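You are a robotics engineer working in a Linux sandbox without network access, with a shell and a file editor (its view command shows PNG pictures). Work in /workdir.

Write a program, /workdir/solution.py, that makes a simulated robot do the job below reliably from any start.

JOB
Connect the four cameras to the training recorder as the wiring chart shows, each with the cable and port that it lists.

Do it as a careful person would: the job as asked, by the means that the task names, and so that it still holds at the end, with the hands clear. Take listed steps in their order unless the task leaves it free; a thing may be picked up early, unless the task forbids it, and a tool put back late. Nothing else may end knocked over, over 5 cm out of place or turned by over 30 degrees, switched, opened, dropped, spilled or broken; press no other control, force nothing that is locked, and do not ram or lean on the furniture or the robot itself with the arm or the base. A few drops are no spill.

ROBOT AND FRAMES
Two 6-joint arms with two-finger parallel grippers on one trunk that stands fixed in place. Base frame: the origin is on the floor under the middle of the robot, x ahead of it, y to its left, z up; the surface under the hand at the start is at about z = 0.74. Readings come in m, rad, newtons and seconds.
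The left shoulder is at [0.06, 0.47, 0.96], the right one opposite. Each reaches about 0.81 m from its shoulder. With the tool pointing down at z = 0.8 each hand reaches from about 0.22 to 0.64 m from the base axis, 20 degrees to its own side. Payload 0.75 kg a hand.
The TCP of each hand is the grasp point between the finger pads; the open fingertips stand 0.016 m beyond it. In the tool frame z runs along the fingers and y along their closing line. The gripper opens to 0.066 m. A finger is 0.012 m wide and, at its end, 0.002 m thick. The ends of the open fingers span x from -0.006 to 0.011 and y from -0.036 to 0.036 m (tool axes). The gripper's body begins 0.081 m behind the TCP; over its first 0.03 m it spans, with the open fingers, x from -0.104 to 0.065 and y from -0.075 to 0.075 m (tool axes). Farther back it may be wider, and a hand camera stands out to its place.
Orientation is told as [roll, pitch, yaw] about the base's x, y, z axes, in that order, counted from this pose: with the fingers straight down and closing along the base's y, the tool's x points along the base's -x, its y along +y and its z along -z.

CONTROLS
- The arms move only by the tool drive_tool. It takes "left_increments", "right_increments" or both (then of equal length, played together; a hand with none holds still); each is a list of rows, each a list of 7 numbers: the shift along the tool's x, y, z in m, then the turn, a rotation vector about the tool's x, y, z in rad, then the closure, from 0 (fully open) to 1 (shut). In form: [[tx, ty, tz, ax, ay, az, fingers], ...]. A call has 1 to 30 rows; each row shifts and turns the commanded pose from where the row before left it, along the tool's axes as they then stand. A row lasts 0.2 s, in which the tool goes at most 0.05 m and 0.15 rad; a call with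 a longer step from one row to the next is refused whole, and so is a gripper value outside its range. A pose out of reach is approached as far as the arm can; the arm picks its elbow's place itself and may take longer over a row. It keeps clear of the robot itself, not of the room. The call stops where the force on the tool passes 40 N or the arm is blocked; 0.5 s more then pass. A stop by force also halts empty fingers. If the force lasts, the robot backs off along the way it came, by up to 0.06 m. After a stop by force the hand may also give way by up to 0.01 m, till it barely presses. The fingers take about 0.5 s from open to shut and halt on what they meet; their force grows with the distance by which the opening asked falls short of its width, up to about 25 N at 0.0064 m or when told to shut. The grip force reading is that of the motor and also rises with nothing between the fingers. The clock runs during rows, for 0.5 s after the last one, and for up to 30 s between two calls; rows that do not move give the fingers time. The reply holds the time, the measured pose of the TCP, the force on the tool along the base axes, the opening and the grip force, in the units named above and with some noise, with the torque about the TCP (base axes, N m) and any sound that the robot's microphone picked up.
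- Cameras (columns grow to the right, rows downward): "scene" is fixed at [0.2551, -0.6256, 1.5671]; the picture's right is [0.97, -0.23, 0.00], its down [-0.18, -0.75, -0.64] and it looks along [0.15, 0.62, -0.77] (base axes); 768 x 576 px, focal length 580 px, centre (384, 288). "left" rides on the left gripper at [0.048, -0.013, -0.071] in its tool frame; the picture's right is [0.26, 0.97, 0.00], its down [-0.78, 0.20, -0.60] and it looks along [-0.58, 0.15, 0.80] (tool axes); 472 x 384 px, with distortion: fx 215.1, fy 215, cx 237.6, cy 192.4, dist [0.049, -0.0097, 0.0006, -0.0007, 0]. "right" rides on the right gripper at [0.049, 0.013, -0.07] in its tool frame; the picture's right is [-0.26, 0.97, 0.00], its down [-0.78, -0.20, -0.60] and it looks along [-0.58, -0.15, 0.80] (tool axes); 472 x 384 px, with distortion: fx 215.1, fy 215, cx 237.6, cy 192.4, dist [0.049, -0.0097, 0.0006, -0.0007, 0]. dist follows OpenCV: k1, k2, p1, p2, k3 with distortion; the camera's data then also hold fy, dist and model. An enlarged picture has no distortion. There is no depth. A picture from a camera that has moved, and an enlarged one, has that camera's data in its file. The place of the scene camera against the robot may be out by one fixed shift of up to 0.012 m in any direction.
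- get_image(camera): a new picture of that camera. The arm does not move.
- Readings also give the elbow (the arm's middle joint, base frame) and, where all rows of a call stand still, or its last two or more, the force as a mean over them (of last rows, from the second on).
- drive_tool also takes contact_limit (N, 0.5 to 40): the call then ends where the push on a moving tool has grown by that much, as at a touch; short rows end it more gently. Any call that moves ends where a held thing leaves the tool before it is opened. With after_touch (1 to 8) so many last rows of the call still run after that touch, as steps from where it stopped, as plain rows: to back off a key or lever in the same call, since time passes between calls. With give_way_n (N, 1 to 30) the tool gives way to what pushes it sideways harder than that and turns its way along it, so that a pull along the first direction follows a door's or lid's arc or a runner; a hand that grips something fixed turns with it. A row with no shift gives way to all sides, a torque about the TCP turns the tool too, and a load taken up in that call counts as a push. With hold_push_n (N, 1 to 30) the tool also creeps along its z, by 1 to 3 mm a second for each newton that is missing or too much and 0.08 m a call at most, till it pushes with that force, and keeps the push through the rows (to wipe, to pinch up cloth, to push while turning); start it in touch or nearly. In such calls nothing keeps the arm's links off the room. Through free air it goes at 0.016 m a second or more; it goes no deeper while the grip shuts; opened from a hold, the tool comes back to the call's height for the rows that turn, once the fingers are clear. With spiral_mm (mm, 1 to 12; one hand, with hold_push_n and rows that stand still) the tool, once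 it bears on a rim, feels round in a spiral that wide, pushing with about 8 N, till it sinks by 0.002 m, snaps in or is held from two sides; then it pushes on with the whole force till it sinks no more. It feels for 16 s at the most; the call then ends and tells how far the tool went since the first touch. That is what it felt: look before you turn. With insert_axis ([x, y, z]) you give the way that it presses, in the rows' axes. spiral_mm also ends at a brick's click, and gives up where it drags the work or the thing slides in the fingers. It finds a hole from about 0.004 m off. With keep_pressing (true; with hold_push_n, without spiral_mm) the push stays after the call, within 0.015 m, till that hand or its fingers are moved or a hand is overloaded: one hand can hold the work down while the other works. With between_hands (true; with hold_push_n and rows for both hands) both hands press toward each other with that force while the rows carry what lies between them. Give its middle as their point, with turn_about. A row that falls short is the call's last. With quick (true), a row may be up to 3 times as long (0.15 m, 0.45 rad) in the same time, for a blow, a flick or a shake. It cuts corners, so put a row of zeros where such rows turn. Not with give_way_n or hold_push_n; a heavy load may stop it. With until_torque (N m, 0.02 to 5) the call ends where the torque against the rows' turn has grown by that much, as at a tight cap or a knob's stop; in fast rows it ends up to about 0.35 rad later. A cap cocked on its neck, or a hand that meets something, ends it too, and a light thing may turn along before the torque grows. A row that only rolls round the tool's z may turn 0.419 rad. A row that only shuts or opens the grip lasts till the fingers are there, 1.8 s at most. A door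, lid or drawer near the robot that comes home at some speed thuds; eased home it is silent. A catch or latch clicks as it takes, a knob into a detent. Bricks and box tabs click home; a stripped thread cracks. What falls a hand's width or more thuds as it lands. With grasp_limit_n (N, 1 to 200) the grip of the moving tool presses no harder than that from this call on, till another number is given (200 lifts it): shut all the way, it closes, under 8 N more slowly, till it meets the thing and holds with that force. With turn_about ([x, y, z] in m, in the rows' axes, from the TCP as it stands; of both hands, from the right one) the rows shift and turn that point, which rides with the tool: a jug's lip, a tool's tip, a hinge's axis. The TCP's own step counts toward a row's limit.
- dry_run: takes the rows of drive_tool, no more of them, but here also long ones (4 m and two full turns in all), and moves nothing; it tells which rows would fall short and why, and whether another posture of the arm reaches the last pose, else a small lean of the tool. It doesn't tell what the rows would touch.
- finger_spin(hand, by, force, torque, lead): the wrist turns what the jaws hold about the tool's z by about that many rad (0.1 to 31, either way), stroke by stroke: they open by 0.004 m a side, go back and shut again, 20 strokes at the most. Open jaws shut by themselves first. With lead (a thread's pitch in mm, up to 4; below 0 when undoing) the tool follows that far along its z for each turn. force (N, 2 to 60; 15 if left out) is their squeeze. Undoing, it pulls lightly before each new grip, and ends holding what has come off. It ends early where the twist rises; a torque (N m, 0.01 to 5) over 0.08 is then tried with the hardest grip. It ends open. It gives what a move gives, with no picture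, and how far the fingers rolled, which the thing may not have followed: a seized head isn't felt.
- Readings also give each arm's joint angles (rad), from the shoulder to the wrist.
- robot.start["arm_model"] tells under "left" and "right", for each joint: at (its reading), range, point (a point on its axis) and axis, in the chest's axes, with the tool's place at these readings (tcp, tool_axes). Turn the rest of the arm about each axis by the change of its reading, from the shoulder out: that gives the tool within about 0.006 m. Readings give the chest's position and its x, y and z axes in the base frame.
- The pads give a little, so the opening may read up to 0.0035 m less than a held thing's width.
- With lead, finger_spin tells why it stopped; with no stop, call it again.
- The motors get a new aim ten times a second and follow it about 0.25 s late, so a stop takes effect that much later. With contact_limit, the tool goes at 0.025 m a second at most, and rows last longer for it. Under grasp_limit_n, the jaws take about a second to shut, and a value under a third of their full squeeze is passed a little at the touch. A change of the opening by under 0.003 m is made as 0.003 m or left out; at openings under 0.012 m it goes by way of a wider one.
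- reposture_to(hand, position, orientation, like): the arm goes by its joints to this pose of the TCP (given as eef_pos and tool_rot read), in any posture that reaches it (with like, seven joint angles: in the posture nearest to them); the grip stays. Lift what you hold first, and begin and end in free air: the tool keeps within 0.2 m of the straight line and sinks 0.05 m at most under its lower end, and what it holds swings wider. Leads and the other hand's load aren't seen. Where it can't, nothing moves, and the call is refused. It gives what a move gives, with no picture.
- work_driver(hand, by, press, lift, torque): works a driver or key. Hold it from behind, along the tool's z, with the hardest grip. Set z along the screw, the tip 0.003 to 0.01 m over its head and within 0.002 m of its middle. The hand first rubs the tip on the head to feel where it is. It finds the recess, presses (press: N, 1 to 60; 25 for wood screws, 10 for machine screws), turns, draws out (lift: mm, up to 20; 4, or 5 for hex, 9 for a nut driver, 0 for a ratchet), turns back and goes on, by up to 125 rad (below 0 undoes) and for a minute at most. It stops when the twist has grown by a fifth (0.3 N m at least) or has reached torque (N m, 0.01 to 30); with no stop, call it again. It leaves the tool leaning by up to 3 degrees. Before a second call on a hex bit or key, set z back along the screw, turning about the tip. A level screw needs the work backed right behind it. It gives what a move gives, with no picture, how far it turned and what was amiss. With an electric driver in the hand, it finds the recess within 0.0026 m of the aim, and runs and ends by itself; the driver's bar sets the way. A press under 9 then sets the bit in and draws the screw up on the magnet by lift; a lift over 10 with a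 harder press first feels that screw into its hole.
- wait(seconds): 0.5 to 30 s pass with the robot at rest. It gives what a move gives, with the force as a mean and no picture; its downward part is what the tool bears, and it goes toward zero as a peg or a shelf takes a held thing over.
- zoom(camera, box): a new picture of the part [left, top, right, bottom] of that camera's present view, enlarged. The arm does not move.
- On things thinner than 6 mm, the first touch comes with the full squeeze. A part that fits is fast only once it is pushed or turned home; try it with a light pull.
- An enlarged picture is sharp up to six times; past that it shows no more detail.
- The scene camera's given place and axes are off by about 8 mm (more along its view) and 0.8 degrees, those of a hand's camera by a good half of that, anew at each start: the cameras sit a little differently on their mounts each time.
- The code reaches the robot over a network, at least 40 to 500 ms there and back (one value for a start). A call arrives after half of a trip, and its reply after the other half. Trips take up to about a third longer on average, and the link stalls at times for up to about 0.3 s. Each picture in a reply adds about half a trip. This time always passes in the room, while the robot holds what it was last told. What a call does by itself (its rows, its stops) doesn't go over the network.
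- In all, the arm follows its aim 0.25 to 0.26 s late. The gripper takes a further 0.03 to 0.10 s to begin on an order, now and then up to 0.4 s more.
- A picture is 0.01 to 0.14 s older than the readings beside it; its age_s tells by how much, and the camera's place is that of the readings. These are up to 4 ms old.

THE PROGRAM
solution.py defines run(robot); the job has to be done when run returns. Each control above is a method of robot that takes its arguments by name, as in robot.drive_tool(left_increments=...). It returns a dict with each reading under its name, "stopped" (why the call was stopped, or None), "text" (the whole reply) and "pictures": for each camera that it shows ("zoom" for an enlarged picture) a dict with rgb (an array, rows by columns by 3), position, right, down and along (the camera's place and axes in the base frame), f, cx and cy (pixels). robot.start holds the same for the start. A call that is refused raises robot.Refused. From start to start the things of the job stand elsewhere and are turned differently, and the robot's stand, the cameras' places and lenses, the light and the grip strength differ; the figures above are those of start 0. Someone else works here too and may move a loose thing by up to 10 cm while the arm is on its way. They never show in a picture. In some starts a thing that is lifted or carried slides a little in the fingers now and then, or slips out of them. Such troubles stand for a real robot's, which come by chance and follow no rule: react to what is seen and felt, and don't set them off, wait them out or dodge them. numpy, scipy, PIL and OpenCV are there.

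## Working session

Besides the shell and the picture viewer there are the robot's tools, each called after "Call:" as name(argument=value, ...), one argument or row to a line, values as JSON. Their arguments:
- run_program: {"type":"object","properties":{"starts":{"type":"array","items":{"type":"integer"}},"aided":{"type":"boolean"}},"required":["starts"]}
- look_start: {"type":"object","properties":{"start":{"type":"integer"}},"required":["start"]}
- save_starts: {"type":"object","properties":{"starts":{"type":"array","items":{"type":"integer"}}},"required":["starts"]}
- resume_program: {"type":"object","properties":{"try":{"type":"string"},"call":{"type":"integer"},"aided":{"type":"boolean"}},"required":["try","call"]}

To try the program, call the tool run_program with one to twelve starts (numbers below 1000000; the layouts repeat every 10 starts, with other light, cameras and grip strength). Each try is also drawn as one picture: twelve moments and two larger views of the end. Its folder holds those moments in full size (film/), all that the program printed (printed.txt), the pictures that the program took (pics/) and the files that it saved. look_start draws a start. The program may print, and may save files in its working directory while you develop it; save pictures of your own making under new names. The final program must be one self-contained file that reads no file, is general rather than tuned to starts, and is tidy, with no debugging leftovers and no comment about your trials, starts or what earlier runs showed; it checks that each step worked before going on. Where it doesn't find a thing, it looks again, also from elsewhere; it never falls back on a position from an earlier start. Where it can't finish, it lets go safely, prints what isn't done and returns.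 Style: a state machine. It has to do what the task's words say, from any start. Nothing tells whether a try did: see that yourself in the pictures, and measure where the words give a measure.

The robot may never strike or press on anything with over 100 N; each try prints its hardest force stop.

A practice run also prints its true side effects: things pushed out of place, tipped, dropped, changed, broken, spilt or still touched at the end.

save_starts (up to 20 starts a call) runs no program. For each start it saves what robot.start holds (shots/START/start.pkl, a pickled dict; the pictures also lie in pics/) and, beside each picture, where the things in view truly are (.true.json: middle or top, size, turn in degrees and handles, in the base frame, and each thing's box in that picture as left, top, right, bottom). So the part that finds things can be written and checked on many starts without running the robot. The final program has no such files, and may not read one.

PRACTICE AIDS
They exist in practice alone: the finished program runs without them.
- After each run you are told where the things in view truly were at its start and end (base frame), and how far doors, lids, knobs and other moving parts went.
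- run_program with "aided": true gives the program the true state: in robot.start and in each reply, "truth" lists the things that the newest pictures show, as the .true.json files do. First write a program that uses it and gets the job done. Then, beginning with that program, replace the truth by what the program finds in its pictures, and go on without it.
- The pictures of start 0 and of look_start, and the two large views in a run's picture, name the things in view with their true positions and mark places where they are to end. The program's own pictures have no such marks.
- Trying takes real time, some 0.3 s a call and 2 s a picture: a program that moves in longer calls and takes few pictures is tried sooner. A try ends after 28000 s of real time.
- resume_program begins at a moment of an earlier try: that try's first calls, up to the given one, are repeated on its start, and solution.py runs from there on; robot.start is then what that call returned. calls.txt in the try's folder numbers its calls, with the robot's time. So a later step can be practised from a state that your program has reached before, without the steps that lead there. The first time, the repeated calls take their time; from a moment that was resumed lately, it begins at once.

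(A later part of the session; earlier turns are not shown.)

```bash
cd /workdir && cat src/30_vision.py src/40_models.py
```

```text
# ---------------------------------------------------------------- pictures

def chroma(rgb):
    """Colour as a complex number whose angle is the hue."""
    red, green, blue = np.moveaxis(rgb, -1, 0)
    return (red - (green + blue) / 2) + 0.866j * (green - blue)


class View:
    """An enlarged (so undistorted) picture with its camera's pose."""

    def __init__(self, picture, white=np.ones(3)):
        axes = orthonormal(np.c_[picture['right'], picture['down'], picture['along']])
        self.camera = Pose(picture['position'], axes)
        self.f = picture['f']
        self.centre = np.array([picture['cx'], picture['cy']]) - 0.5
        self.rgb = picture['rgb'].astype(np.float32) / np.float32(white)
        self.grey = self.rgb.mean(2)
        self.size = np.array(self.grey.shape[::-1])
        self.chroma = chroma(self.rgb)
        self.saturation = np.abs(self.chroma) / (self.rgb.max(2) + 20)
        self.coloured = self.saturation > 0.2
        self.fingers = np.zeros(self.grey.shape, bool)
        self.near_finger = self.fingers

    def project(self, points):
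        local = self.camera.inverse(points)
        return local[..., :2] / np.maximum(local[..., 2:], 1e-3) * self.f + self.centre

    def ray(self, pixels):
        flat = (np.asarray(pixels, float) - self.centre) / self.f
        return np.concatenate([flat, np.ones(flat.shape[:-1] + (1,))], -1) @ self.camera.R.T

    def hit(self, pixels, point, normal):
        """Where the pixels' rays meet a plane."""
        rays = self.ray(pixels)
        return self.camera.t + rays * ((point - self.camera.t) @ normal / (rays @ normal))[..., None]

    def scale(self, point):
        """Pixels to a metre at that point."""
        return self.f / max(self.camera.inverse(point)[2], 0.01)

    def inside(self, pixels, margin=3):
        return ((pixels >= margin) & (pixels <= self.size - 1 - margin)).all(-1)

    def mask(self, *solids):
        """The outline of convex solids, each given by its corners."""
        image = np.zeros(self.grey.shape, np.uint8)
        for corners in solids:
            pixels = np.clip(self.project(corners), -4000, 4000)
            cv2.fillConvexPoly(image, cv2.convexHull(np.int32(np.round(pixels))), 1)
        return image > 0

    def read(self, image, pixels, outside=0.0):
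        pixels = np.float32(pixels)
        return map_coordinates(np.float32(image), [pixels[..., 1], pixels[..., 0]], order=1, cval=outside)


def grow(mask, pixels):
    size = 2 * max(1, int(round(pixels))) + 1
    return cv2.dilate(np.uint8(mask), cv2.getStructuringElement(cv2.MORPH_ELLIPSE, (size, size))) > 0


class Edges:
    """Model points where an image should rise along the given picture directions.
    A double edge rises twice, at twin pixels before and after the point."""

    def __init__(self, points, normals, image, least, twin=0.0, either_way=False):
        self.points, self.normals, self.image, self.least = points, normals, image, least
        self.twin, self.either_way = np.broadcast_to(twin, len(points)), either_way

    def search(self, view, pose, reach):
        """The pixels where the edges really are, and which of them were found."""
        pixels, normals = view.project(pose(self.points)), self.normals
        steps = np.arange(-reach - 3, reach + 3.01, 0.5)
        along = normals[:, None, ::-1] * [-1, 1]

        def slope(shift):
            line = pixels[:, None] + normals[:, None] * (steps + shift[:, None])[..., None]
            line = np.clip(line, 1, view.size - 2)
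            profile = np.mean([view.read(self.image, line + k * along) for k in (-1, 0, 1)], 0)
            rise = 2 * gaussian_filter1d(profile, 1.8, axis=1, order=1)
            return np.abs(rise) if self.either_way else np.maximum(rise, 0)

        rise = slope(self.twin)
        if self.twin.any():
            rise = (np.sqrt(rise) + np.sqrt(slope(-self.twin))) ** 2 / 4
        peak = (rise >= np.roll(rise, 1, 1)) & (rise >= np.roll(rise, -1, 1)) & (np.abs(steps) <= reach)
        score = np.where(peak, np.sqrt(rise) * np.exp(-0.4 * (steps / reach) ** 2), 0)
        rows, best = np.arange(len(pixels)), np.clip(score.argmax(1), 1, len(steps) - 2)
        before, top, after = (rise[rows, best + k] for k in (-1, 0, 1))
        offset = steps[best] + 0.25 * np.clip((after - before) / np.maximum(2 * top - before - after, 1e-6), -1, 1)
        return pixels + normals * offset[:, None], peak[rows, best] & (top > self.least)


def straight_edges(view, pose, lines, hidden, spacing=4.0):
    """Points and picture normals along lines given as (start, end, outward direction)."""
    points, tangents, outward = [], [], []
    for start, end, out in lines:
        length = np.linalg.norm(np.diff(view.project(pose([start, end])), axis=0))
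        for share in np.linspace(0.12, 0.88, int(np.clip(length / spacing, 3, 30))):
            points.append(start + (end - start) * share)
            tangents.append(unit(end - start))
            outward.append(out)
    points = np.array(points)
    pixels = view.project(pose(points))
    normals = unit(view.project(pose(points + np.array(tangents) * MM)) - pixels)[:, ::-1] * [-1, 1]
    across = ((view.project(pose(points + np.array(outward) * MM)) - pixels) * normals).sum(1)
    seen = view.inside(pixels) & (view.read(hidden, pixels, 1) < 0.5)
    return points[seen], (normals * np.sign(across)[:, None])[seen], np.abs(across)[seen] / MM


class Fit:
    """A model's pose as fitted to a picture: how many edge points agree, and what share."""

    def __init__(self, pose, count=0, share=0.0):
        self.pose, self.count, self.share = pose, count, share


def fit_edges(view, model, pose, spread, reaches, prior=None):
    """Move the pose until the edges that model(view, pose) gives lie on the picture's.
    spread holds how far (m, rad; own axes) the truth is likely to be from the prior."""
    prior, stiffness, fit = prior or pose, np.diag(1 / np.square(spread)), Fit(pose)
    for reach in reaches:
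        groups = [edges for edges in model(view, pose) if len(edges.points)]
        if not groups:
            return Fit(pose)
        targets, found = map(np.concatenate, zip(*(g.search(view, pose, reach) for g in groups)))
        points = np.concatenate([g.points for g in groups])[found]
        normals, targets = np.concatenate([g.normals for g in groups])[found], targets[found]
        if len(points) < 6:
            return Fit(pose)
        for width in (reach / 1.5, reach / 2.5, reach / 3, reach / 3):
            seen = view.camera.inverse @ pose
            local = seen(points)
            miss = ((targets - local[:, :2] / local[:, 2:] * view.f - view.centre) * normals).sum(1)
            pull = np.c_[normals, -(normals * local[:, :2]).sum(1) / local[:, 2]] * view.f / local[:, 2:] @ seen.R
            J = np.c_[pull, np.cross(points, pull)]
            weights = 1 / (1 + (miss / width) ** 2) ** 2 / max(1.0, width) ** 2
            pose = pose.nudged(np.linalg.solve(J.T * weights @ J + stiffness,
                                               J.T * weights @ miss + stiffness @ pose.step_to(prior)))
        count = int((np.abs(miss) < 1.2).sum())
        fit = Fit(pose, count, count / len(found))
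    return fit


# ---------------------------------------------------------------- the fingers as seen

TIP_FRONT, TIP_BACK, TIP_Z = -2 * MM, 8 * MM, 16 * MM


def finger_corners(side, width, length):
    """A finger's wedge (tool frame): inner front, inner back, outer back and outer
    front corner at its end, then the same that far up."""
    end = np.array([[TIP_FRONT, 0, TIP_Z], [TIP_BACK, 0, TIP_Z],
                    [TIP_BACK, 1.8 * MM, TIP_Z], [TIP_FRONT, 1.8 * MM, TIP_Z]])
    flare = np.array([[-0.331, 0.091, -1], [0.209, 0.091, -1], [0.209, 0.431, -1], [-0.331, 0.431, -1]])
    return (np.vstack([end, end + flare * length]) + Y * width / 2) * [1, side, 1]


def finger_model(width):
    def model(view, tool):
        lines = []
        for side in (1, -1):
            c = finger_corners(side, width, 22 * MM)
            lines += [(c[0], c[4], -X - side * Y), (c[0], c[1], Z - side * Y), (c[2], c[6], X + side * Y)]
        points, normals, _ = straight_edges(view, tool, lines, np.zeros_like(view.fingers))
        return [Edges(points, normals, 80 * np.log(view.grey + 10), 5)]
    return model


# ---------------------------------------------------------------- plugs

# A plug's frame lies where its boot meets its clear nose: x to the nose, z to the latch.
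BOOT_LENGTH, BOOT_WIDTH, BOOT_HEIGHT = 23.3 * MM, 13.85 * MM, 11 * MM
NOSE_LENGTH, CONE_LENGTH = 13.5 * MM, 10 * MM
BOOT_MIDDLE, NOSE_TIP = -X * BOOT_LENGTH / 2, X * NOSE_LENGTH
LYING_Z = TABLE_Z + BOOT_HEIGHT / 2


def plug_solids():
    """Corner points of the boot, the cone behind it, the nose and a stub of cable."""
    signs = np.array([[a, b, c] for a in (1, -1) for b in (1, -1) for c in (1, -1)])
    arc = np.linspace(0, np.pi / 2, 5)
    octant = np.array([[np.cos(e) * np.cos(a), np.cos(e) * np.sin(a), np.sin(e)] for e in arc for a in arc])
    corner = np.array([BOOT_LENGTH, BOOT_WIDTH, BOOT_HEIGHT]) / 2 + (octant - 1) * 2 * MM
    boot = (corner[None] * signs[:, None]).reshape(-1, 3) - X * BOOT_LENGTH / 2
    nose = np.vstack([np.c_[np.full(4, x), signs[:4, 1:] * (np.array([5.87, 4.03]) - cut) * MM]
                      for x, cut in ((0, 0), (NOSE_LENGTH - 0.9 * MM, 0), (NOSE_LENGTH, 0.9))])
    circle = np.linspace(0, 2 * np.pi, 24, endpoint=False)

    def round_part(*rings):
        return np.vstack([np.c_[np.full(24, x), r * np.cos(circle), r * np.sin(circle)] for x, r in rings])

    end = -BOOT_LENGTH - CONE_LENGTH
    return (boot, round_part((-BOOT_LENGTH, 4.78 * MM), (end, 3.4 * MM)), nose,
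            round_part((end, 2.7 * MM), (end - 6 * MM, 2.7 * MM)))


BOOT, CONE, NOSE, STUB = plug_solids()


def silhouette(view, pose, solid, spacing=3.5):
    """Points around a convex solid's outline, with their outward picture normals."""
    pixels = view.project(pose(solid))
    first = cv2.convexHull(np.float32(pixels), clockwise=False, returnPoints=False)[:, 0]
    second = np.roll(first, -1)
    sides = pixels[second] - pixels[first]
    lengths = np.linalg.norm(sides, axis=1) + 1e-9
    starts = np.r_[0, np.cumsum(lengths)]
    marks = np.arange(0, starts[-1], max(spacing, starts[-1] / 200))
    k = np.searchsorted(starts, marks, 'right') - 1
    share = ((marks - starts[k]) / lengths[k])[:, None]
    return solid[first[k]] * (1 - share) + solid[second[k]] * share, unit(sides[k])[:, ::-1] * [1, -1]


def plug_model(cable, hidden, with_nose=True):
    def model(view, pose):
        tint = -np.real(view.chroma * np.exp(-1j * cable.hue))
        boot, cone, nose, stub = (view.mask(pose(solid)) for solid in (BOOT, CONE, NOSE, STUB))
        from_behind = pose.inverse(view.camera.t)[0] < 0
        parts = [(BOOT, cone if from_behind else cone | nose, tint, 4), (CONE, boot | stub, tint, 4)]
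        if with_nose:
            parts.append((NOSE, boot | view.fingers, view.grey, 2.5))
        groups = []
        for solid, others, image, least in parts:
            points, normals = silhouette(view, pose, solid)
            pixels = view.project(pose(points))
            seen = view.inside(pixels) & (view.read(grow(others | hidden, 2), pixels, 1) < 0.5)
            groups.append(Edges(points[seen], normals[seen], image, least, either_way=solid is NOSE))
        return groups
    return model


def plug_evidence(view, cable, hidden):
    """1 where the cable's colour shows, -1 where it does not, less where something may hide it."""
    evidence = np.where(cable.pixels(view), 1.0, np.where(view.coloured, -0.3, -1.0))
    return np.float32(np.where(hidden, 0, evidence))


def match_plug(view, evidence, pose, shift):
    """Slide the plug's outline over the evidence by up to shift (m): the best score
    (1 is perfect) and the pose there."""
    scale = view.scale(pose.t)
    shrink = min(1.0, 1500 / scale)
    solids = [view.project(pose(solid)) * shrink for solid in (BOOT, CONE, STUB, NOSE)]
    rim, slide = max(2, int(3 * MM * scale * shrink)), int(shift * scale * shrink) + 1
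    corner = np.floor(np.vstack(solids).min(0)) - rim
    size = np.int32(np.vstack(solids).max(0) - corner) + rim + 2
    if size.max() > 400:
        return -1.0, pose
    masks = []
    for pixels in solids:
        masks.append(np.zeros(size[::-1], np.uint8))
        cv2.fillConvexPoly(masks[-1], cv2.convexHull(np.int32((pixels - corner) * 16)), 1, shift=4)
    boot, cone, stub, nose = (mask > 0 for mask in masks)
    body = boot | cone | stub
    if pose.inverse(view.camera.t)[0] > 0:
        body &= ~nose
    around = (grow(boot | cone, rim) | nose) & ~body & ~grow(stub, 1)
    template = np.float32(body / max(body.sum(), 1) - around / max(around.sum(), 1)) / 2
    warp = np.c_[np.eye(2) * shrink, slide - corner]
    window = cv2.warpAffine(evidence, warp, tuple(map(int, size + 2 * slide)))
    _, score, _, best = cv2.minMaxLoc(cv2.matchTemplate(window, template, cv2.TM_CCORR))
    return score, pose.shifted(view.camera.R[:, :2] @ (np.array(best) - slide) / (shrink * scale))


def best_heading(view, evidence, middle, headings, shift):
    """The score and pose of the lying plug that best matches around a boot's middle."""
    score, pose = max((match_plug(view, evidence, level(middle, heading) @ Pose(X * BOOT_LENGTH / 2), shift)
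                       for heading in headings), key=lambda match: match[0])
    return score, Pose(view.hit(view.project(pose.t), middle, Z), pose.R)


def find_plugs(view, cable):
    """The lying plugs of a cable, as (score, pose)."""
    evidence = plug_evidence(view, cable, view.fingers)
    coloured = cv2.morphologyEx(np.uint8(evidence > 0), cv2.MORPH_CLOSE, np.ones((3, 3)))
    thickness = cv2.distanceTransform(coloured, cv2.DIST_L2, 5)
    peaks = np.argwhere((thickness > 2.5) & (thickness >= cv2.dilate(thickness, np.ones((7, 7)))))
    tried, plugs = [], []
    for row, column in sorted(peaks, key=lambda peak: -thickness[tuple(peak)]):
        middle = view.hit([column, row], Z * LYING_Z, Z)
        if not 4.5 * MM < thickness[row, column] / view.scale(middle) < 13 * MM or len(tried) > 9:
            continue
        if all(np.linalg.norm(middle - other) > 13 * MM for other in tried):
            tried.append(middle)
            _, pose = best_heading(view, evidence, middle, np.arange(0, 360, 20) * DEG, 7 * MM)
            score, pose = best_heading(view, evidence, pose(BOOT_MIDDLE),
                                       pose.heading + np.arange(-12, 13, 4) * DEG, 3 * MM)
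            if score > 0.55:
                plugs.append((score, pose))
    plugs.sort(key=lambda plug: -plug[0])
    return [(score, pose) for k, (score, pose) in enumerate(plugs)
            if all(np.linalg.norm(pose(BOOT_MIDDLE) - other(BOOT_MIDDLE)) > 12 * MM for _, other in plugs[:k])]


def trace_cable(view, cable, plug):
    """Poses on the cable behind a lying plug, a centimetre apart and facing the way to the plug."""
    evidence = plug_evidence(view, cable, view.fingers)
    feeler = lattice(np.arange(-24, 0, 2), [-1.5, 0, 1.5], [0]) * MM
    poses = [plug @ Pose(-X * (BOOT_LENGTH + CONE_LENGTH))]
    while len(poses) < 12:
        ways = [(poses[-1] @ level([0, 0, 0], bend), bend) for bend in np.arange(-32, 33, 4) * DEG]
        score, way = max(((view.read(evidence, view.project(way(feeler)), -1).mean() - 0.2 * abs(bend), way)
                          for way, bend in ways), key=lambda match: match[0])
        if score < -0.2:
            break
        poses.append(way @ Pose(-X * 0.01))
    return poses


# ---------------------------------------------------------------- sockets

# A socket's frame lies in the middle of its mouth: x into it, z up.
HOLE, RIM, FRAME = np.array([12.9, 9.05]) * MM, 0.84 * MM, np.array([19.7, 18.15]) * MM
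SOCKET_Z = TABLE_Z + 32 * MM


def rectangle(size, way=1):
    """The sides of a rectangle around a socket, as lines that face outward (way 1) or inward."""
    w, h = size / 2
    corners = np.array([[0, w, h], [0, -w, h], [0, -w, -h], [0, w, -h]])
    return [(corners[i], corners[(i + 1) % 4], way * out) for i, out in enumerate((Z, -Y, -Z, Y))]


def socket_model(framed, hidden):
    def model(view, pose):
        points, normals, scale = straight_edges(view, pose, rectangle(HOLE + RIM), hidden)
        groups = [Edges(points, normals, view.grey, 2, twin=scale * RIM / 2)]
        if framed:
            points, normals, _ = straight_edges(view, pose, rectangle(FRAME, -1), hidden)
            groups.append(Edges(points, normals, view.grey, 4))
        return groups
    return model


def face_picture(view, pose, ys, zs, image=None, outside=0.0):
    """The face around a socket seen squarely; rows run down through zs, columns through ys."""
    y, z = np.meshgrid(ys, zs)
    pixels = view.project(pose(np.stack([0 * y, y, z], -1)))
    return view.read(view.grey if image is None else image, pixels, outside)


def masked_match(image, seen, template):
    """Normalised correlation over the seen pixels alone, and the share of the template that they cover."""
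    def total(a, b):
        return cv2.matchTemplate(np.float32(a), np.float32(b), cv2.TM_CCORR).astype(float)

    image, ones = (image - image[seen].mean()) * seen if seen.any() else image * 0, np.ones_like(template)
    count = np.maximum(total(seen, ones), 1)
    a, b = total(image, ones), total(seen, template)
    spread = (total(image ** 2, ones) - a ** 2 / count + 4 * count) * (total(seen, template ** 2) - b ** 2 / count)
    match = (total(image, template) - a * b / count) / np.sqrt(np.maximum(spread, 1e-3))
    return match, count / template.size


def match_sockets(view, pose, framed, hidden, reach, pitch=0.3 * MM):
    """Slide a socket's pattern over the face by up to reach (sideways, up and down):
    the places where it matches as (score, pose), the best first."""
    half = int(12 * MM / pitch)
    ys, zs = (np.arange(half + int(r / pitch), -half - int(r / pitch) - 1, -1) * pitch for r in reach)
    y, z = np.abs(np.meshgrid(*[np.arange(-half, half + 1) * pitch] * 2))

    def within(size):
        return (y < size[0] / 2) & (z < size[1] / 2)

    template = (within(FRAME) | (not framed)) - 0.5 * within(HOLE + 2 * RIM) - 0.5 * within(HOLE)
    match, cover = masked_match(face_picture(view, pose, ys, zs),
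                                face_picture(view, pose, ys, zs, hidden, 1) < 0.01, template)
    score = np.float32(match * np.minimum(cover / 0.4, 1))
    peaks = np.argwhere((score > 0.55) & (score >= cv2.dilate(score, np.ones((half, half)))))
    places = [(score[r, c], pose @ Pose([0, ys[c + half], zs[r + half]])) for r, c in peaks]
    return sorted(places, key=lambda place: -place[0])


# ---------------------------------------------------------------- writing

def lettering(ink, rows, columns):
    """The letters whose middles lie within those rows and columns of an ink picture, cut out and
    brought to a standard size; None if there are none or some may be hidden (not a number)."""
    unknown, zone = np.isnan(ink), np.s_[rows[0]:rows[1], columns[0]:columns[1]]
    if unknown[zone].mean() > 0.5:
        return None
    ground, peak = np.nanpercentile(ink[zone], [40, 98])
    if peak - ground < 25:
        return None
    ink = np.clip(np.nan_to_num((ink - ground) / (peak - ground)), 0, 1)
    _, labels, boxes, middles = cv2.connectedComponentsWithStats(np.uint8(ink > 0.5))
    height = rows[1] - rows[0]
    chosen = [k for k in range(1, len(boxes)) if boxes[k, 3] > 0.4 * height
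              and rows[0] < middles[k, 1] < rows[1] and columns[0] < middles[k, 0] < columns[1]]
    if not chosen:
        return None
    letters = np.isin(labels, chosen)
    x, y, w, h = cv2.boundingRect(np.uint8(letters))
    surroundings = np.pad(unknown, ((1, 1), (h // 3, h // 3)))[y:y + h + 2, x:x + w + 2 * (h // 3)]
    if h > 1.5 * height or surroundings.any() or min(x, y, ink.shape[1] - x - w, ink.shape[0] - y - h) == 0:
        return None
    cut = cv2.resize((ink * grow(letters, 1))[y:y + h, x:x + w], (64, 24), interpolation=cv2.INTER_AREA)
    cut = cv2.GaussianBlur(cut, (0, 0), 1.2).ravel()
    return unit(cut - cut.mean())


def socket_mark(view, pose, framed):
    """The number under a recorder's port, or the name over a camera's."""
    ys, zs = np.arange(120, -120, -1) * 0.4 * MM, (np.arange(40, -40, -1) * 0.4 + (-20 if framed else 25)) * MM
    face = face_picture(view, pose, ys, zs, np.where(view.fingers, np.nan, view.grey), np.nan)
    if framed:
        return lettering(face[14:], (6, 46), (95, 145))
    return lettering(255 - face, (15, 65), (15, 225))


def chart_rows(view):
    """The chart's rows as (camera's name, cable's hue, port's number), found by their coloured
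    bars, and the angles by which those seem to slant."""
    wall, marks = Pose(view.camera.t + X * 0.4), np.arange(420, -420, -1) * MM
    channels = [face_picture(view, wall, marks, marks, np.where(view.fingers, np.nan, view.rgb[..., k]), np.nan)
                for k in range(3)]
    rgb = np.dstack(channels)
    colour = np.nan_to_num(np.ptp(rgb / np.nanmedian(rgb / rgb.mean(2, keepdims=True), (0, 1)), axis=2))
    strong = np.uint8(colour > 0.25 * (np.nan_to_num(rgb.max(2)) + 20))
    rows, slants = [], []
    for outline in cv2.findContours(cv2.morphologyEx(strong, cv2.MORPH_CLOSE, np.ones((1, 21))),
                                    cv2.RETR_LIST, cv2.CHAIN_APPROX_SIMPLE)[0]:
        middle, (length, height), angle = cv2.minAreaRect(outline)
        if length < height:
            length, height, angle = height, length, angle - 90
        if length < 80 or not 3.5 < length / height < 10 or cv2.contourArea(outline) < 0.65 * length * height:
            continue
        slants.append(wrap(2 * angle * DEG) / 2)
        axes = turn(Z * slants[-1])[:2, :2] * [length / 160, height / 28]
        strip = cv2.warpAffine(rgb, np.c_[axes, middle - axes @ [220, 32]], (440, 64),
                               flags=cv2.INTER_LINEAR | cv2.WARP_INVERSE_MAP, borderValue=(np.nan,) * 3)
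        paper = np.nanpercentile(strip[:, 305:330], 75, axis=(0, 1))
        ink = 255 - 255 * strip.max(2) / paper.max()
        name, number = lettering(ink[:, :138], (16, 48), (25, 135)), lettering(ink[:, 302:], (14, 50), (10, 90))
        if name is not None and number is not None:
            rows.append((name, np.angle(np.nanmean(chroma(strip[20:44, 145:295] / paper))), number))
    return rows, slants
```

```bash
cd /workdir && cat src/50_hand.py src/55_plan.py
```

```text
# ---------------------------------------------------------------- hands and what they see

def zoom_box(picture, local, factor):
    """The box that enlarges a camera's view around a point given in its own axes."""
    size = np.array(picture['rgb'].shape[1::-1])
    middle = local[:2] / max(local[2], 0.01) * picture['f'] + [picture['cx'], picture['cy']]
    corner = np.clip(middle - size / factor / 2, 0, size - size / factor)
    return [float(value) for value in (*corner, *(corner + size / factor))]


class Hand(Arm):
    """An arm with the camera that rides on its gripper."""

    def __init__(self, robot, side, readings):
        super().__init__(robot, side, readings)
        self.lens = robot.start['pictures'][side]
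        self.mount = self.pose.inverse @ View(self.lens).camera
        self.offset, self.white = np.zeros(3), np.ones(3)
        self.obstacles = [STAND]

    def can(self, pose, gap=4 * MM, spare=0.0):
        """Whether the tool reaches the pose and stays clear of everything there."""
        return self.chain.posture(pose, spare) is not None and clearance(self.obstacles, pose(GRIPPER)) > gap

    def route(self, start, goal, height):
        """Poses that rise to that height or more, cross over and come down on the goal; None if there are none."""
        for z in max(height, min(start.t[2], goal.t[2])) + np.arange(0, 0.3, 0.025):
            up, over = (pose.shifted(Z * max(0, z - pose.t[2])) for pose in (start, goal))
            way = self.chain.swing(up, over, 0.035)
            gap = min(0.02, *(clearance(self.obstacles, pose(GRIPPER)) - 2 * MM for pose in (up, over)))
            if all(self.can(pose, gap, -5 * MM) for pose in way) and (
                    np.abs(np.diff([self.chain.posture(pose, -5 * MM) for pose in way], axis=0)) < 1.2).all():
                rise = start.line_to(up, 0.02, 0.1) if up.t[2] > start.t[2] else []
                fall = over.line_to(goal, 0.02, 0.1) if over.t[2] > goal.t[2] else []
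                return rise + way + fall
        return None

    def go(self, goal, height=0.0):
        """Travel to the goal, by way of an easy pose if need be; True if the tool got there."""
        way = self.route(self.pose, goal, height)
        for y, z in ((0.2, 0.86), (0.3, 0.92), (0.15, 1.0)):
            if way is None:
                via = tool_pose([0.35, y * self.sign, z])
                legs = self.route(self.pose, via, height), self.route(via, goal, height)
                way = legs[0] + legs[1] if all(legs) else None
        if way is None: dbg('no route', fmt(self.pose), fmt(goal))  #D
        return way is not None and self.move(way) and self.pose.distance(goal)[0] < 0.02

    def look(self, point, factor):
        """An enlarged picture around a point, with the fingers marked in it."""
        eye = self.mount @ Pose(self.offset)
        box = zoom_box(self.lens, (self.pose @ eye).inverse(point), factor)
        view = View(self.robot.zoom(camera=self.side, box=box)['pictures']['zoom'], self.white)
        view.tool = view.camera @ self.mount.inverse @ self.chain.twist
        view.camera = view.tool @ eye
        near, far = (view.mask(view.tool(finger_corners(side, self.width - 0.8 * MM, 55 * MM)))
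                     for side in (-self.sign, self.sign))
        view.near_finger, view.fingers = grow(near, 2), grow(near | far, 2)
        return view

    def vantage(self, point, distance, slope, heading=0.0, lean=0.0):
        """The tool's pose from which the camera sees a point just clear of the fingertips, along
        a line that rises by slope from straight down and leans toward the arm's own side."""
        tool = tool_pose(np.zeros(3), heading, slope - 13 * DEG)
        tool = tool.shifted(-tool_pose(point, heading, slope).R[:, 2] * distance - tool(self.mount.t))
        return Pose(point, turn(-X * self.sign * lean)) @ tool

    def close_vantages(self, point):
        """Poses from which to look closely at a socket there, the best first."""
        ways = lattice([0.15, 0.18, 0.21], [48, 40, 32, 56], [0, 15, -15, 30, -30])
        for distance, slope, heading in sorted(ways, key=lambda way: np.abs(way - ways[0]) @ [30, 0.08, 0.06]):
            pose = self.vantage(point, distance, slope * DEG, heading * DEG)
            if self.can(pose, 0.012) and self.chain.posture(pose)[4] > 0.17:
                yield pose

    def calibrate(self):
        """Over the bare bench: find where the camera sits against the fingertips, and its tint."""
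        view = self.look(self.pose(Z * TIP_Z), 1.6)
        fits = []
        for guess in np.vstack([np.zeros(3), np.eye(3), -np.eye(3)]) * 5 * MM:
            fits.append(fit_edges(view, finger_model(self.width), view.tool @ Pose(guess),
                                  [6 * MM] * 3 + [1e-4] * 3, (20, 14, 9, 5, 3, 2), view.tool))
        best = max(fits, key=lambda fit: fit.count)
        if best.share < 0.55:
            return False
        self.offset = self.offset + view.camera.R.T @ (view.tool.t - best.pose.t)
        bench = view.rgb[~view.fingers & (view.grey > 80) & (view.rgb.max(2) < 245) & (view.saturation < 0.3)]
        if len(bench) > 1000:
            self.white = self.white * np.median(bench / bench.mean(1, keepdims=True), 0)
        return True


# ---------------------------------------------------------------- the things of the job

COLOUR_NAMES = {'red': 0, 'orange': 25, 'yellow': 55, 'green': 135, 'blue': 215, 'purple': 265, 'pink': 320}


class Socket:
    """A socket that the chart names. Each hand keeps its own measure of where it is."""

    def __init__(self, name, mark, framed, cable):
        self.name, self.mark, self.framed, self.cable = name, mark, framed, cable
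        self.rough, self.poses = None, {}
        self.filled, self.setbacks = False, {'left': 0, 'right': 0}

    def pose_for(self, hand):
        return self.poses.get(hand.side) or next(iter(self.poses.values()), self.rough)

    def boxes(self, hand):
        """The device around the socket."""
        pose = self.pose_for(hand)
        if hand.side not in self.poses:
            pose = level(np.r_[pose.t[:2], SOCKET_Z], pose.heading)
        if self.framed:
            return [(pose, [0, -0.076, -1], [0.2, 0.076, 0.025])]
        return [(pose, [0, -0.049, -1], [0.12, 0.049, 0.039]), (pose, [0.002, -0.04, 0], [0.12, 0.04, 0.09]),
                (pose, [-0.008, -0.036, 0.06], [0.14, 0.036, 0.118])]


class Cable:
    """A row of the chart: a cable, known by its hue, and its two sockets."""

    def __init__(self, row, hues):
        camera, self.hue, port = row
        gaps = wrap(np.array(hues) - self.hue) / 2
        self.hues = (gaps[gaps < -1e-6].max(initial=-35 * DEG), gaps[gaps > 1e-6].min(initial=35 * DEG))
        self.name = min(COLOUR_NAMES, key=lambda name: abs(wrap(COLOUR_NAMES[name] * DEG - self.hue)))
        self.sockets = [Socket(f"the {self.name} cable's camera", camera, False, self),
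                        Socket(f"the {self.name} cable's recorder port", port, True, self)]
        self.begun, self.relays, self.missed = False, 0, []

    @property
    def open_sockets(self):
        return [socket for socket in self.sockets if socket.poses and not socket.filled]

    def pixels(self, view):
        offset = np.angle(view.chroma * np.exp(-1j * self.hue))
        return view.coloured & (offset > self.hues[0]) & (offset < self.hues[1])


def identify_sockets(view, sockets, faces, reach):
    """Those of the sockets that show near the given faces, each known by its mark: {socket: pose}."""
    found = {}
    for framed in {socket.framed for socket in sockets}:
        places = [place for face in faces for place in match_sockets(view, face, framed, view.fingers, reach, 0.6 * MM)]
        tried = []
        for score, pose in sorted(places, key=lambda place: -place[0]):
            pixel, scale = view.project(pose.t), view.scale(pose.t)
            if any(np.linalg.norm(pixel - other) < 8 * MM * scale for other in tried):
                continue
            tried.append(pixel)
            fit = fit_edges(view, socket_model(framed, view.fingers), pose, [0.04] * 3 + [0.06] * 3, (5, 4, 3, 3, 2, 2))
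            if fit.share < 0.6:
                continue
            kin = [socket for socket in sockets if socket.framed == framed]
            mark = socket_mark(view, fit.pose, framed)
            if mark is not None:
                kin.sort(key=lambda socket: -(socket.mark @ mark))
                if kin[0].mark @ mark > max(0.6, kin[1].mark @ mark + 0.15):
                    found.setdefault(kin[0], fit.pose)
            elif score > 0.85 and not framed:
                for socket in kin:
                    if socket.rough and np.linalg.norm(socket.rough.t - fit.pose.t) < 0.045:
                        found.setdefault(socket, fit.pose)
    return found


# ---------------------------------------------------------------- choosing what to take, and how

SEATED_DEPTH = NOSE_LENGTH
HOVER = 0.11


class Grip:
    """A way to pinch a lying plug: the fingers tilted along it, skewed across it and rolled
    about it. Shutting them squares the plug up."""

    def __init__(self, tilt, skew=0, roll=0):
        self.tilt, self.level, self.square = tilt, roll == 0, skew == 0 and roll == 0
        self.R = turn(Z * skew * DEG) @ turn(X * roll * DEG) @ turn(-Y * tilt * DEG) @ FINGERS_DOWN
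        self.span = BOOT_WIDTH / np.cos(skew * DEG) + 10 * MM * abs(np.tan(skew * DEG))
        self.cost = abs(tilt - 25) / 12 + (abs(skew) / 18) ** 1.3 + (abs(roll) / 10) ** 1.3
        self.tool = self.placed(self.span + 10 * MM)
        self.held = self.tool.inverse if self.square else Grip(tilt).held
        self.name = (tilt, skew, roll)  #D

    def placed(self, opening, back=0.0):
        """The tool in the plug's frame, its fingertips just over the bench."""
        tips = np.vstack([finger_corners(side, opening, 0)[:4] for side in (1, -1)]) @ self.R.T
        middle = BOOT_MIDDLE - X * back - tips.mean(0)
        return Pose([middle[0], middle[1], 1.2 * MM - BOOT_HEIGHT / 2 - tips[:, 2].min()], self.R)


GRIPS = sorted((Grip(tilt, skew, roll) for tilt in (25, 32, 40, 17, 8, -5, -20, -35)
                for skew in (0, 15, -15, 30, -30, 42, -42, 54, -54) for roll in (0, 9, -9, 17, -17)),
               key=lambda grip: grip.cost)


def backed(tool, distance):
    return tool @ Pose(-Z * distance)


def at_socket(socket_pose, held, depth, aside=0.0, up=0.0):
    """The tool's pose that puts the held plug's tip that deep into a socket."""
    return socket_pose @ Pose([depth - NOSE_LENGTH, aside, up]) @ held.inverse


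def insertion_cost(hand, socket, held, spare=0.0):
    """How awkward it is to plug in with the plug held so; infinite where the hand cannot."""
    if hand.side not in socket.poses:
        return np.inf
    home, before = (at_socket(socket.poses[hand.side], held, depth) for depth in (SEATED_DEPTH, -0.04))
    if not (hand.can(home, spare / 2 - MM, spare) and hand.can(before, spare, spare)):
        return np.inf
    stretch = np.linalg.norm(home(-Z * WRIST_TO_TCP) - hand.chain.shoulder)
    return (100 * max(0, stretch - 0.545) + 12 * max(0, 0.2 - hand.chain.posture(home)[4])
            + 2 * socket.setbacks[hand.side])


def inserters(socket, hands):
    """The hands and square grips that serve for a socket, with how much worse each is than the best."""
    costs = {(hand, grip): insertion_cost(hand, socket, grip.held, 3 * MM) + grip.cost
             for hand in hands for grip in GRIPS if grip.square}
    return {way: cost - min(costs.values()) for way, cost in costs.items() if cost < np.inf}


def can_take(hand, plug, grip, spare=0.0):
    return all(hand.can(backed(plug @ grip.tool, distance), 3 * MM + spare, spare) for distance in (0, 0.04, HOVER))


def clutter(view, plug, tool, opening):
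    """The share of the fingertips' way to a lying plug that other things cover."""
    others = view.coloured & ~grow(view.mask(*(plug(solid) for solid in (BOOT, CONE, NOSE, STUB))),
                                   1 + 0.7 * MM * view.scale(plug.t))
    reach = opening / 2 + 3.5 * MM
    points = tool(lattice(np.linspace(TIP_FRONT - MM, TIP_BACK + MM, 7), np.linspace(-reach, reach, 25), [TIP_Z]))
    points[:, 2] = plug.t[2] - 2 * MM
    return view.read(others, view.project(points)).mean()


class Sighting:
    """A loose plug as one picture shows it; mate is the cable's other plug, if that shows too."""

    def __init__(self, cable, view, score, pose, mate):
        self.cable, self.view, self.score, self.pose, self.mate = cable, view, score, pose, mate


def loose_plugs(view, hand, cable):
    plugs = find_plugs(view, cable)
    for socket in cable.sockets:
        if socket.filled:
            pose = socket.pose_for(hand)
            seated = view.hit(view.project(pose(X * (SEATED_DEPTH - NOSE_LENGTH))), Z * LYING_Z, Z)
            doubt = 0.02 + 0.08 * np.linalg.norm(seated - view.camera.t)
            plugs = [(score, plug) for score, plug in plugs if np.linalg.norm(plug.t - seated) > doubt
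                     or abs(wrap(plug.heading - pose.heading)) > 40 * DEG]
    plugs = plugs[:len(cable.open_sockets)]
    return [Sighting(cable, view, score, pose, plugs[1 - k][1] if len(plugs) > 1 else None)
            for k, (score, pose) in enumerate(plugs)]


def shows_plug(view, hand, socket):
    """Whether the picture shows the cable's plug standing in the socket."""
    pose = socket.poses.get(hand.side)
    if pose is None or not view.inside(view.project(pose(BOOT))).all():
        return False
    score = match_plug(view, plug_evidence(view, socket.cable, view.fingers), pose, 0.012)[0]
    dbg('shows', socket.name, round(score, 2))  #D
    return score > 0.5


class Pick:
    """A plan to take a plug for a socket: by its boot, or by its cable so many centimetres behind it (tail).
    Unless the plan is direct, the plug is only moved to a better place."""

    def __init__(self, sighting, socket, hand, grip, spot, tail, insertion=None):
        self.socket, self.hand, self.grip, self.spot, self.tail = socket, hand, grip, spot, tail
        self.plug, self.cable, self.direct = sighting.pose, sighting.cable, insertion is not None
        self.hover = backed(spot @ grip.tool, HOVER)
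        self.cost = grip.cost + (insertion if self.direct else 3 + 2 * self.cable.relays) + (tail and 4 + tail / 4)
        self.cost += 3 * sum(way == tail and np.linalg.norm(place - self.plug.t) < 0.045
                             for place, way in self.cable.missed)
        self.cost += 10 * clutter(sighting.view, spot, spot @ grip.tool, grip.span + 10 * MM)
        self.cost += 8 * max(0, 0.85 - sighting.score) + sum(socket.setbacks.values()) + 2 * socket.framed
        self.cost -= 25 * self.plug.t[0] + 12 * self.cable.begun
        if sighting.mate is not None:
            other, = (s for s in self.cable.sockets if s is not socket)
            mate_on_left = self.plug.inverse(sighting.mate.t)[1] > 0
            self.cost += 5 * (mate_on_left != (other.pose_for(hand).t[1] > socket.pose_for(hand).t[1]))


def plan_picks(sightings, hands):
    """All ways to go on with those plugs."""
    picks = []
    for sighting in sightings:
        trail = trace_cable(sighting.view, sighting.cable, sighting.pose)
        spots = {0: sighting.pose, **{tail: trail[tail] @ Pose(-BOOT_MIDDLE) for tail in (1, 4, 8) if tail < len(trail)}}
        ways = {socket: inserters(socket, hands) for socket in sighting.cable.open_sockets}
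        for (tail, spot), hand in product(spots.items(), hands):
            if np.linalg.norm(spot.t - hand.chain.shoulder) > LONGEST_REACH + WRIST_TO_TCP * 0.75:
                continue
            grips = list(islice((grip for grip in GRIPS if can_take(hand, spot, grip)), 1 if tail else 10))
            for socket, grip in product(ways, grips):
                if grip is grips[0] and ways[socket]:
                    picks.append(Pick(sighting, socket, hand, grip, spot, tail))
                picks += [Pick(sighting, socket, hand, grip, spot, tail, cost - square.cost)
                          for (inserter, square), cost in ways[socket].items()
                          if inserter is hand and square.tilt == grip.tilt and grip.level and not tail]
    return picks


def lying_about(views, cable):
    """Points on the bench that other cables cover."""
    points = [np.zeros((1, 3))]
    for view in views:
        others = view.coloured & (view.saturation > 0.3) & ~view.fingers & ~cable.pixels(view)
        points.append(view.hit(np.argwhere(others[::3, ::3])[:, ::-1] * 3, Z * LYING_Z, Z))
    return np.vstack(points)


def resting_place(pick, held, hands, views):
    """Where to lay the held plug so that a hand can take it from there straight to its socket."""
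    takers = [way for way, cost in inserters(pick.socket, hands).items() if cost < 1.2]
    others, anchor = cKDTree(lying_about(views, pick.cable)), pick.plug(-X * 0.16)
    places = []
    for x, y, heading in lattice(np.arange(0.27, 0.46, 0.02), np.arange(-0.36, 0.37, 0.02), np.arange(-120, 121, 15)):
        place = level([x, y, LYING_Z], heading * DEG)
        pull, shift = place(-X * 0.05) - anchor, np.linalg.norm(place.t - pick.plug.t)
        cost = 10 * abs(shift - 0.05) + 30 * max(0, 0.11 - np.linalg.norm(pull))
        cost += (wrap(place.heading - np.arctan2(pull[1], pull[0])) / (40 * DEG)) ** 2
        room = others.query(place(lattice([-0.025, -0.01, 0.01], [0], [0])))[0].min()
        places.append((cost + 120 * max(0, 0.04 - room), place))
    for _, place in sorted(places, key=lambda entry: entry[0]):
        tool = place @ held.inverse
        if all(pick.hand.can(tool.shifted(Z * z), 0.012, 4 * MM) for z in (0, 0.06)) and any(
                can_take(hand, place, grip, 0.015) for hand, grip in takers):
            return place
    return pick.plug
```

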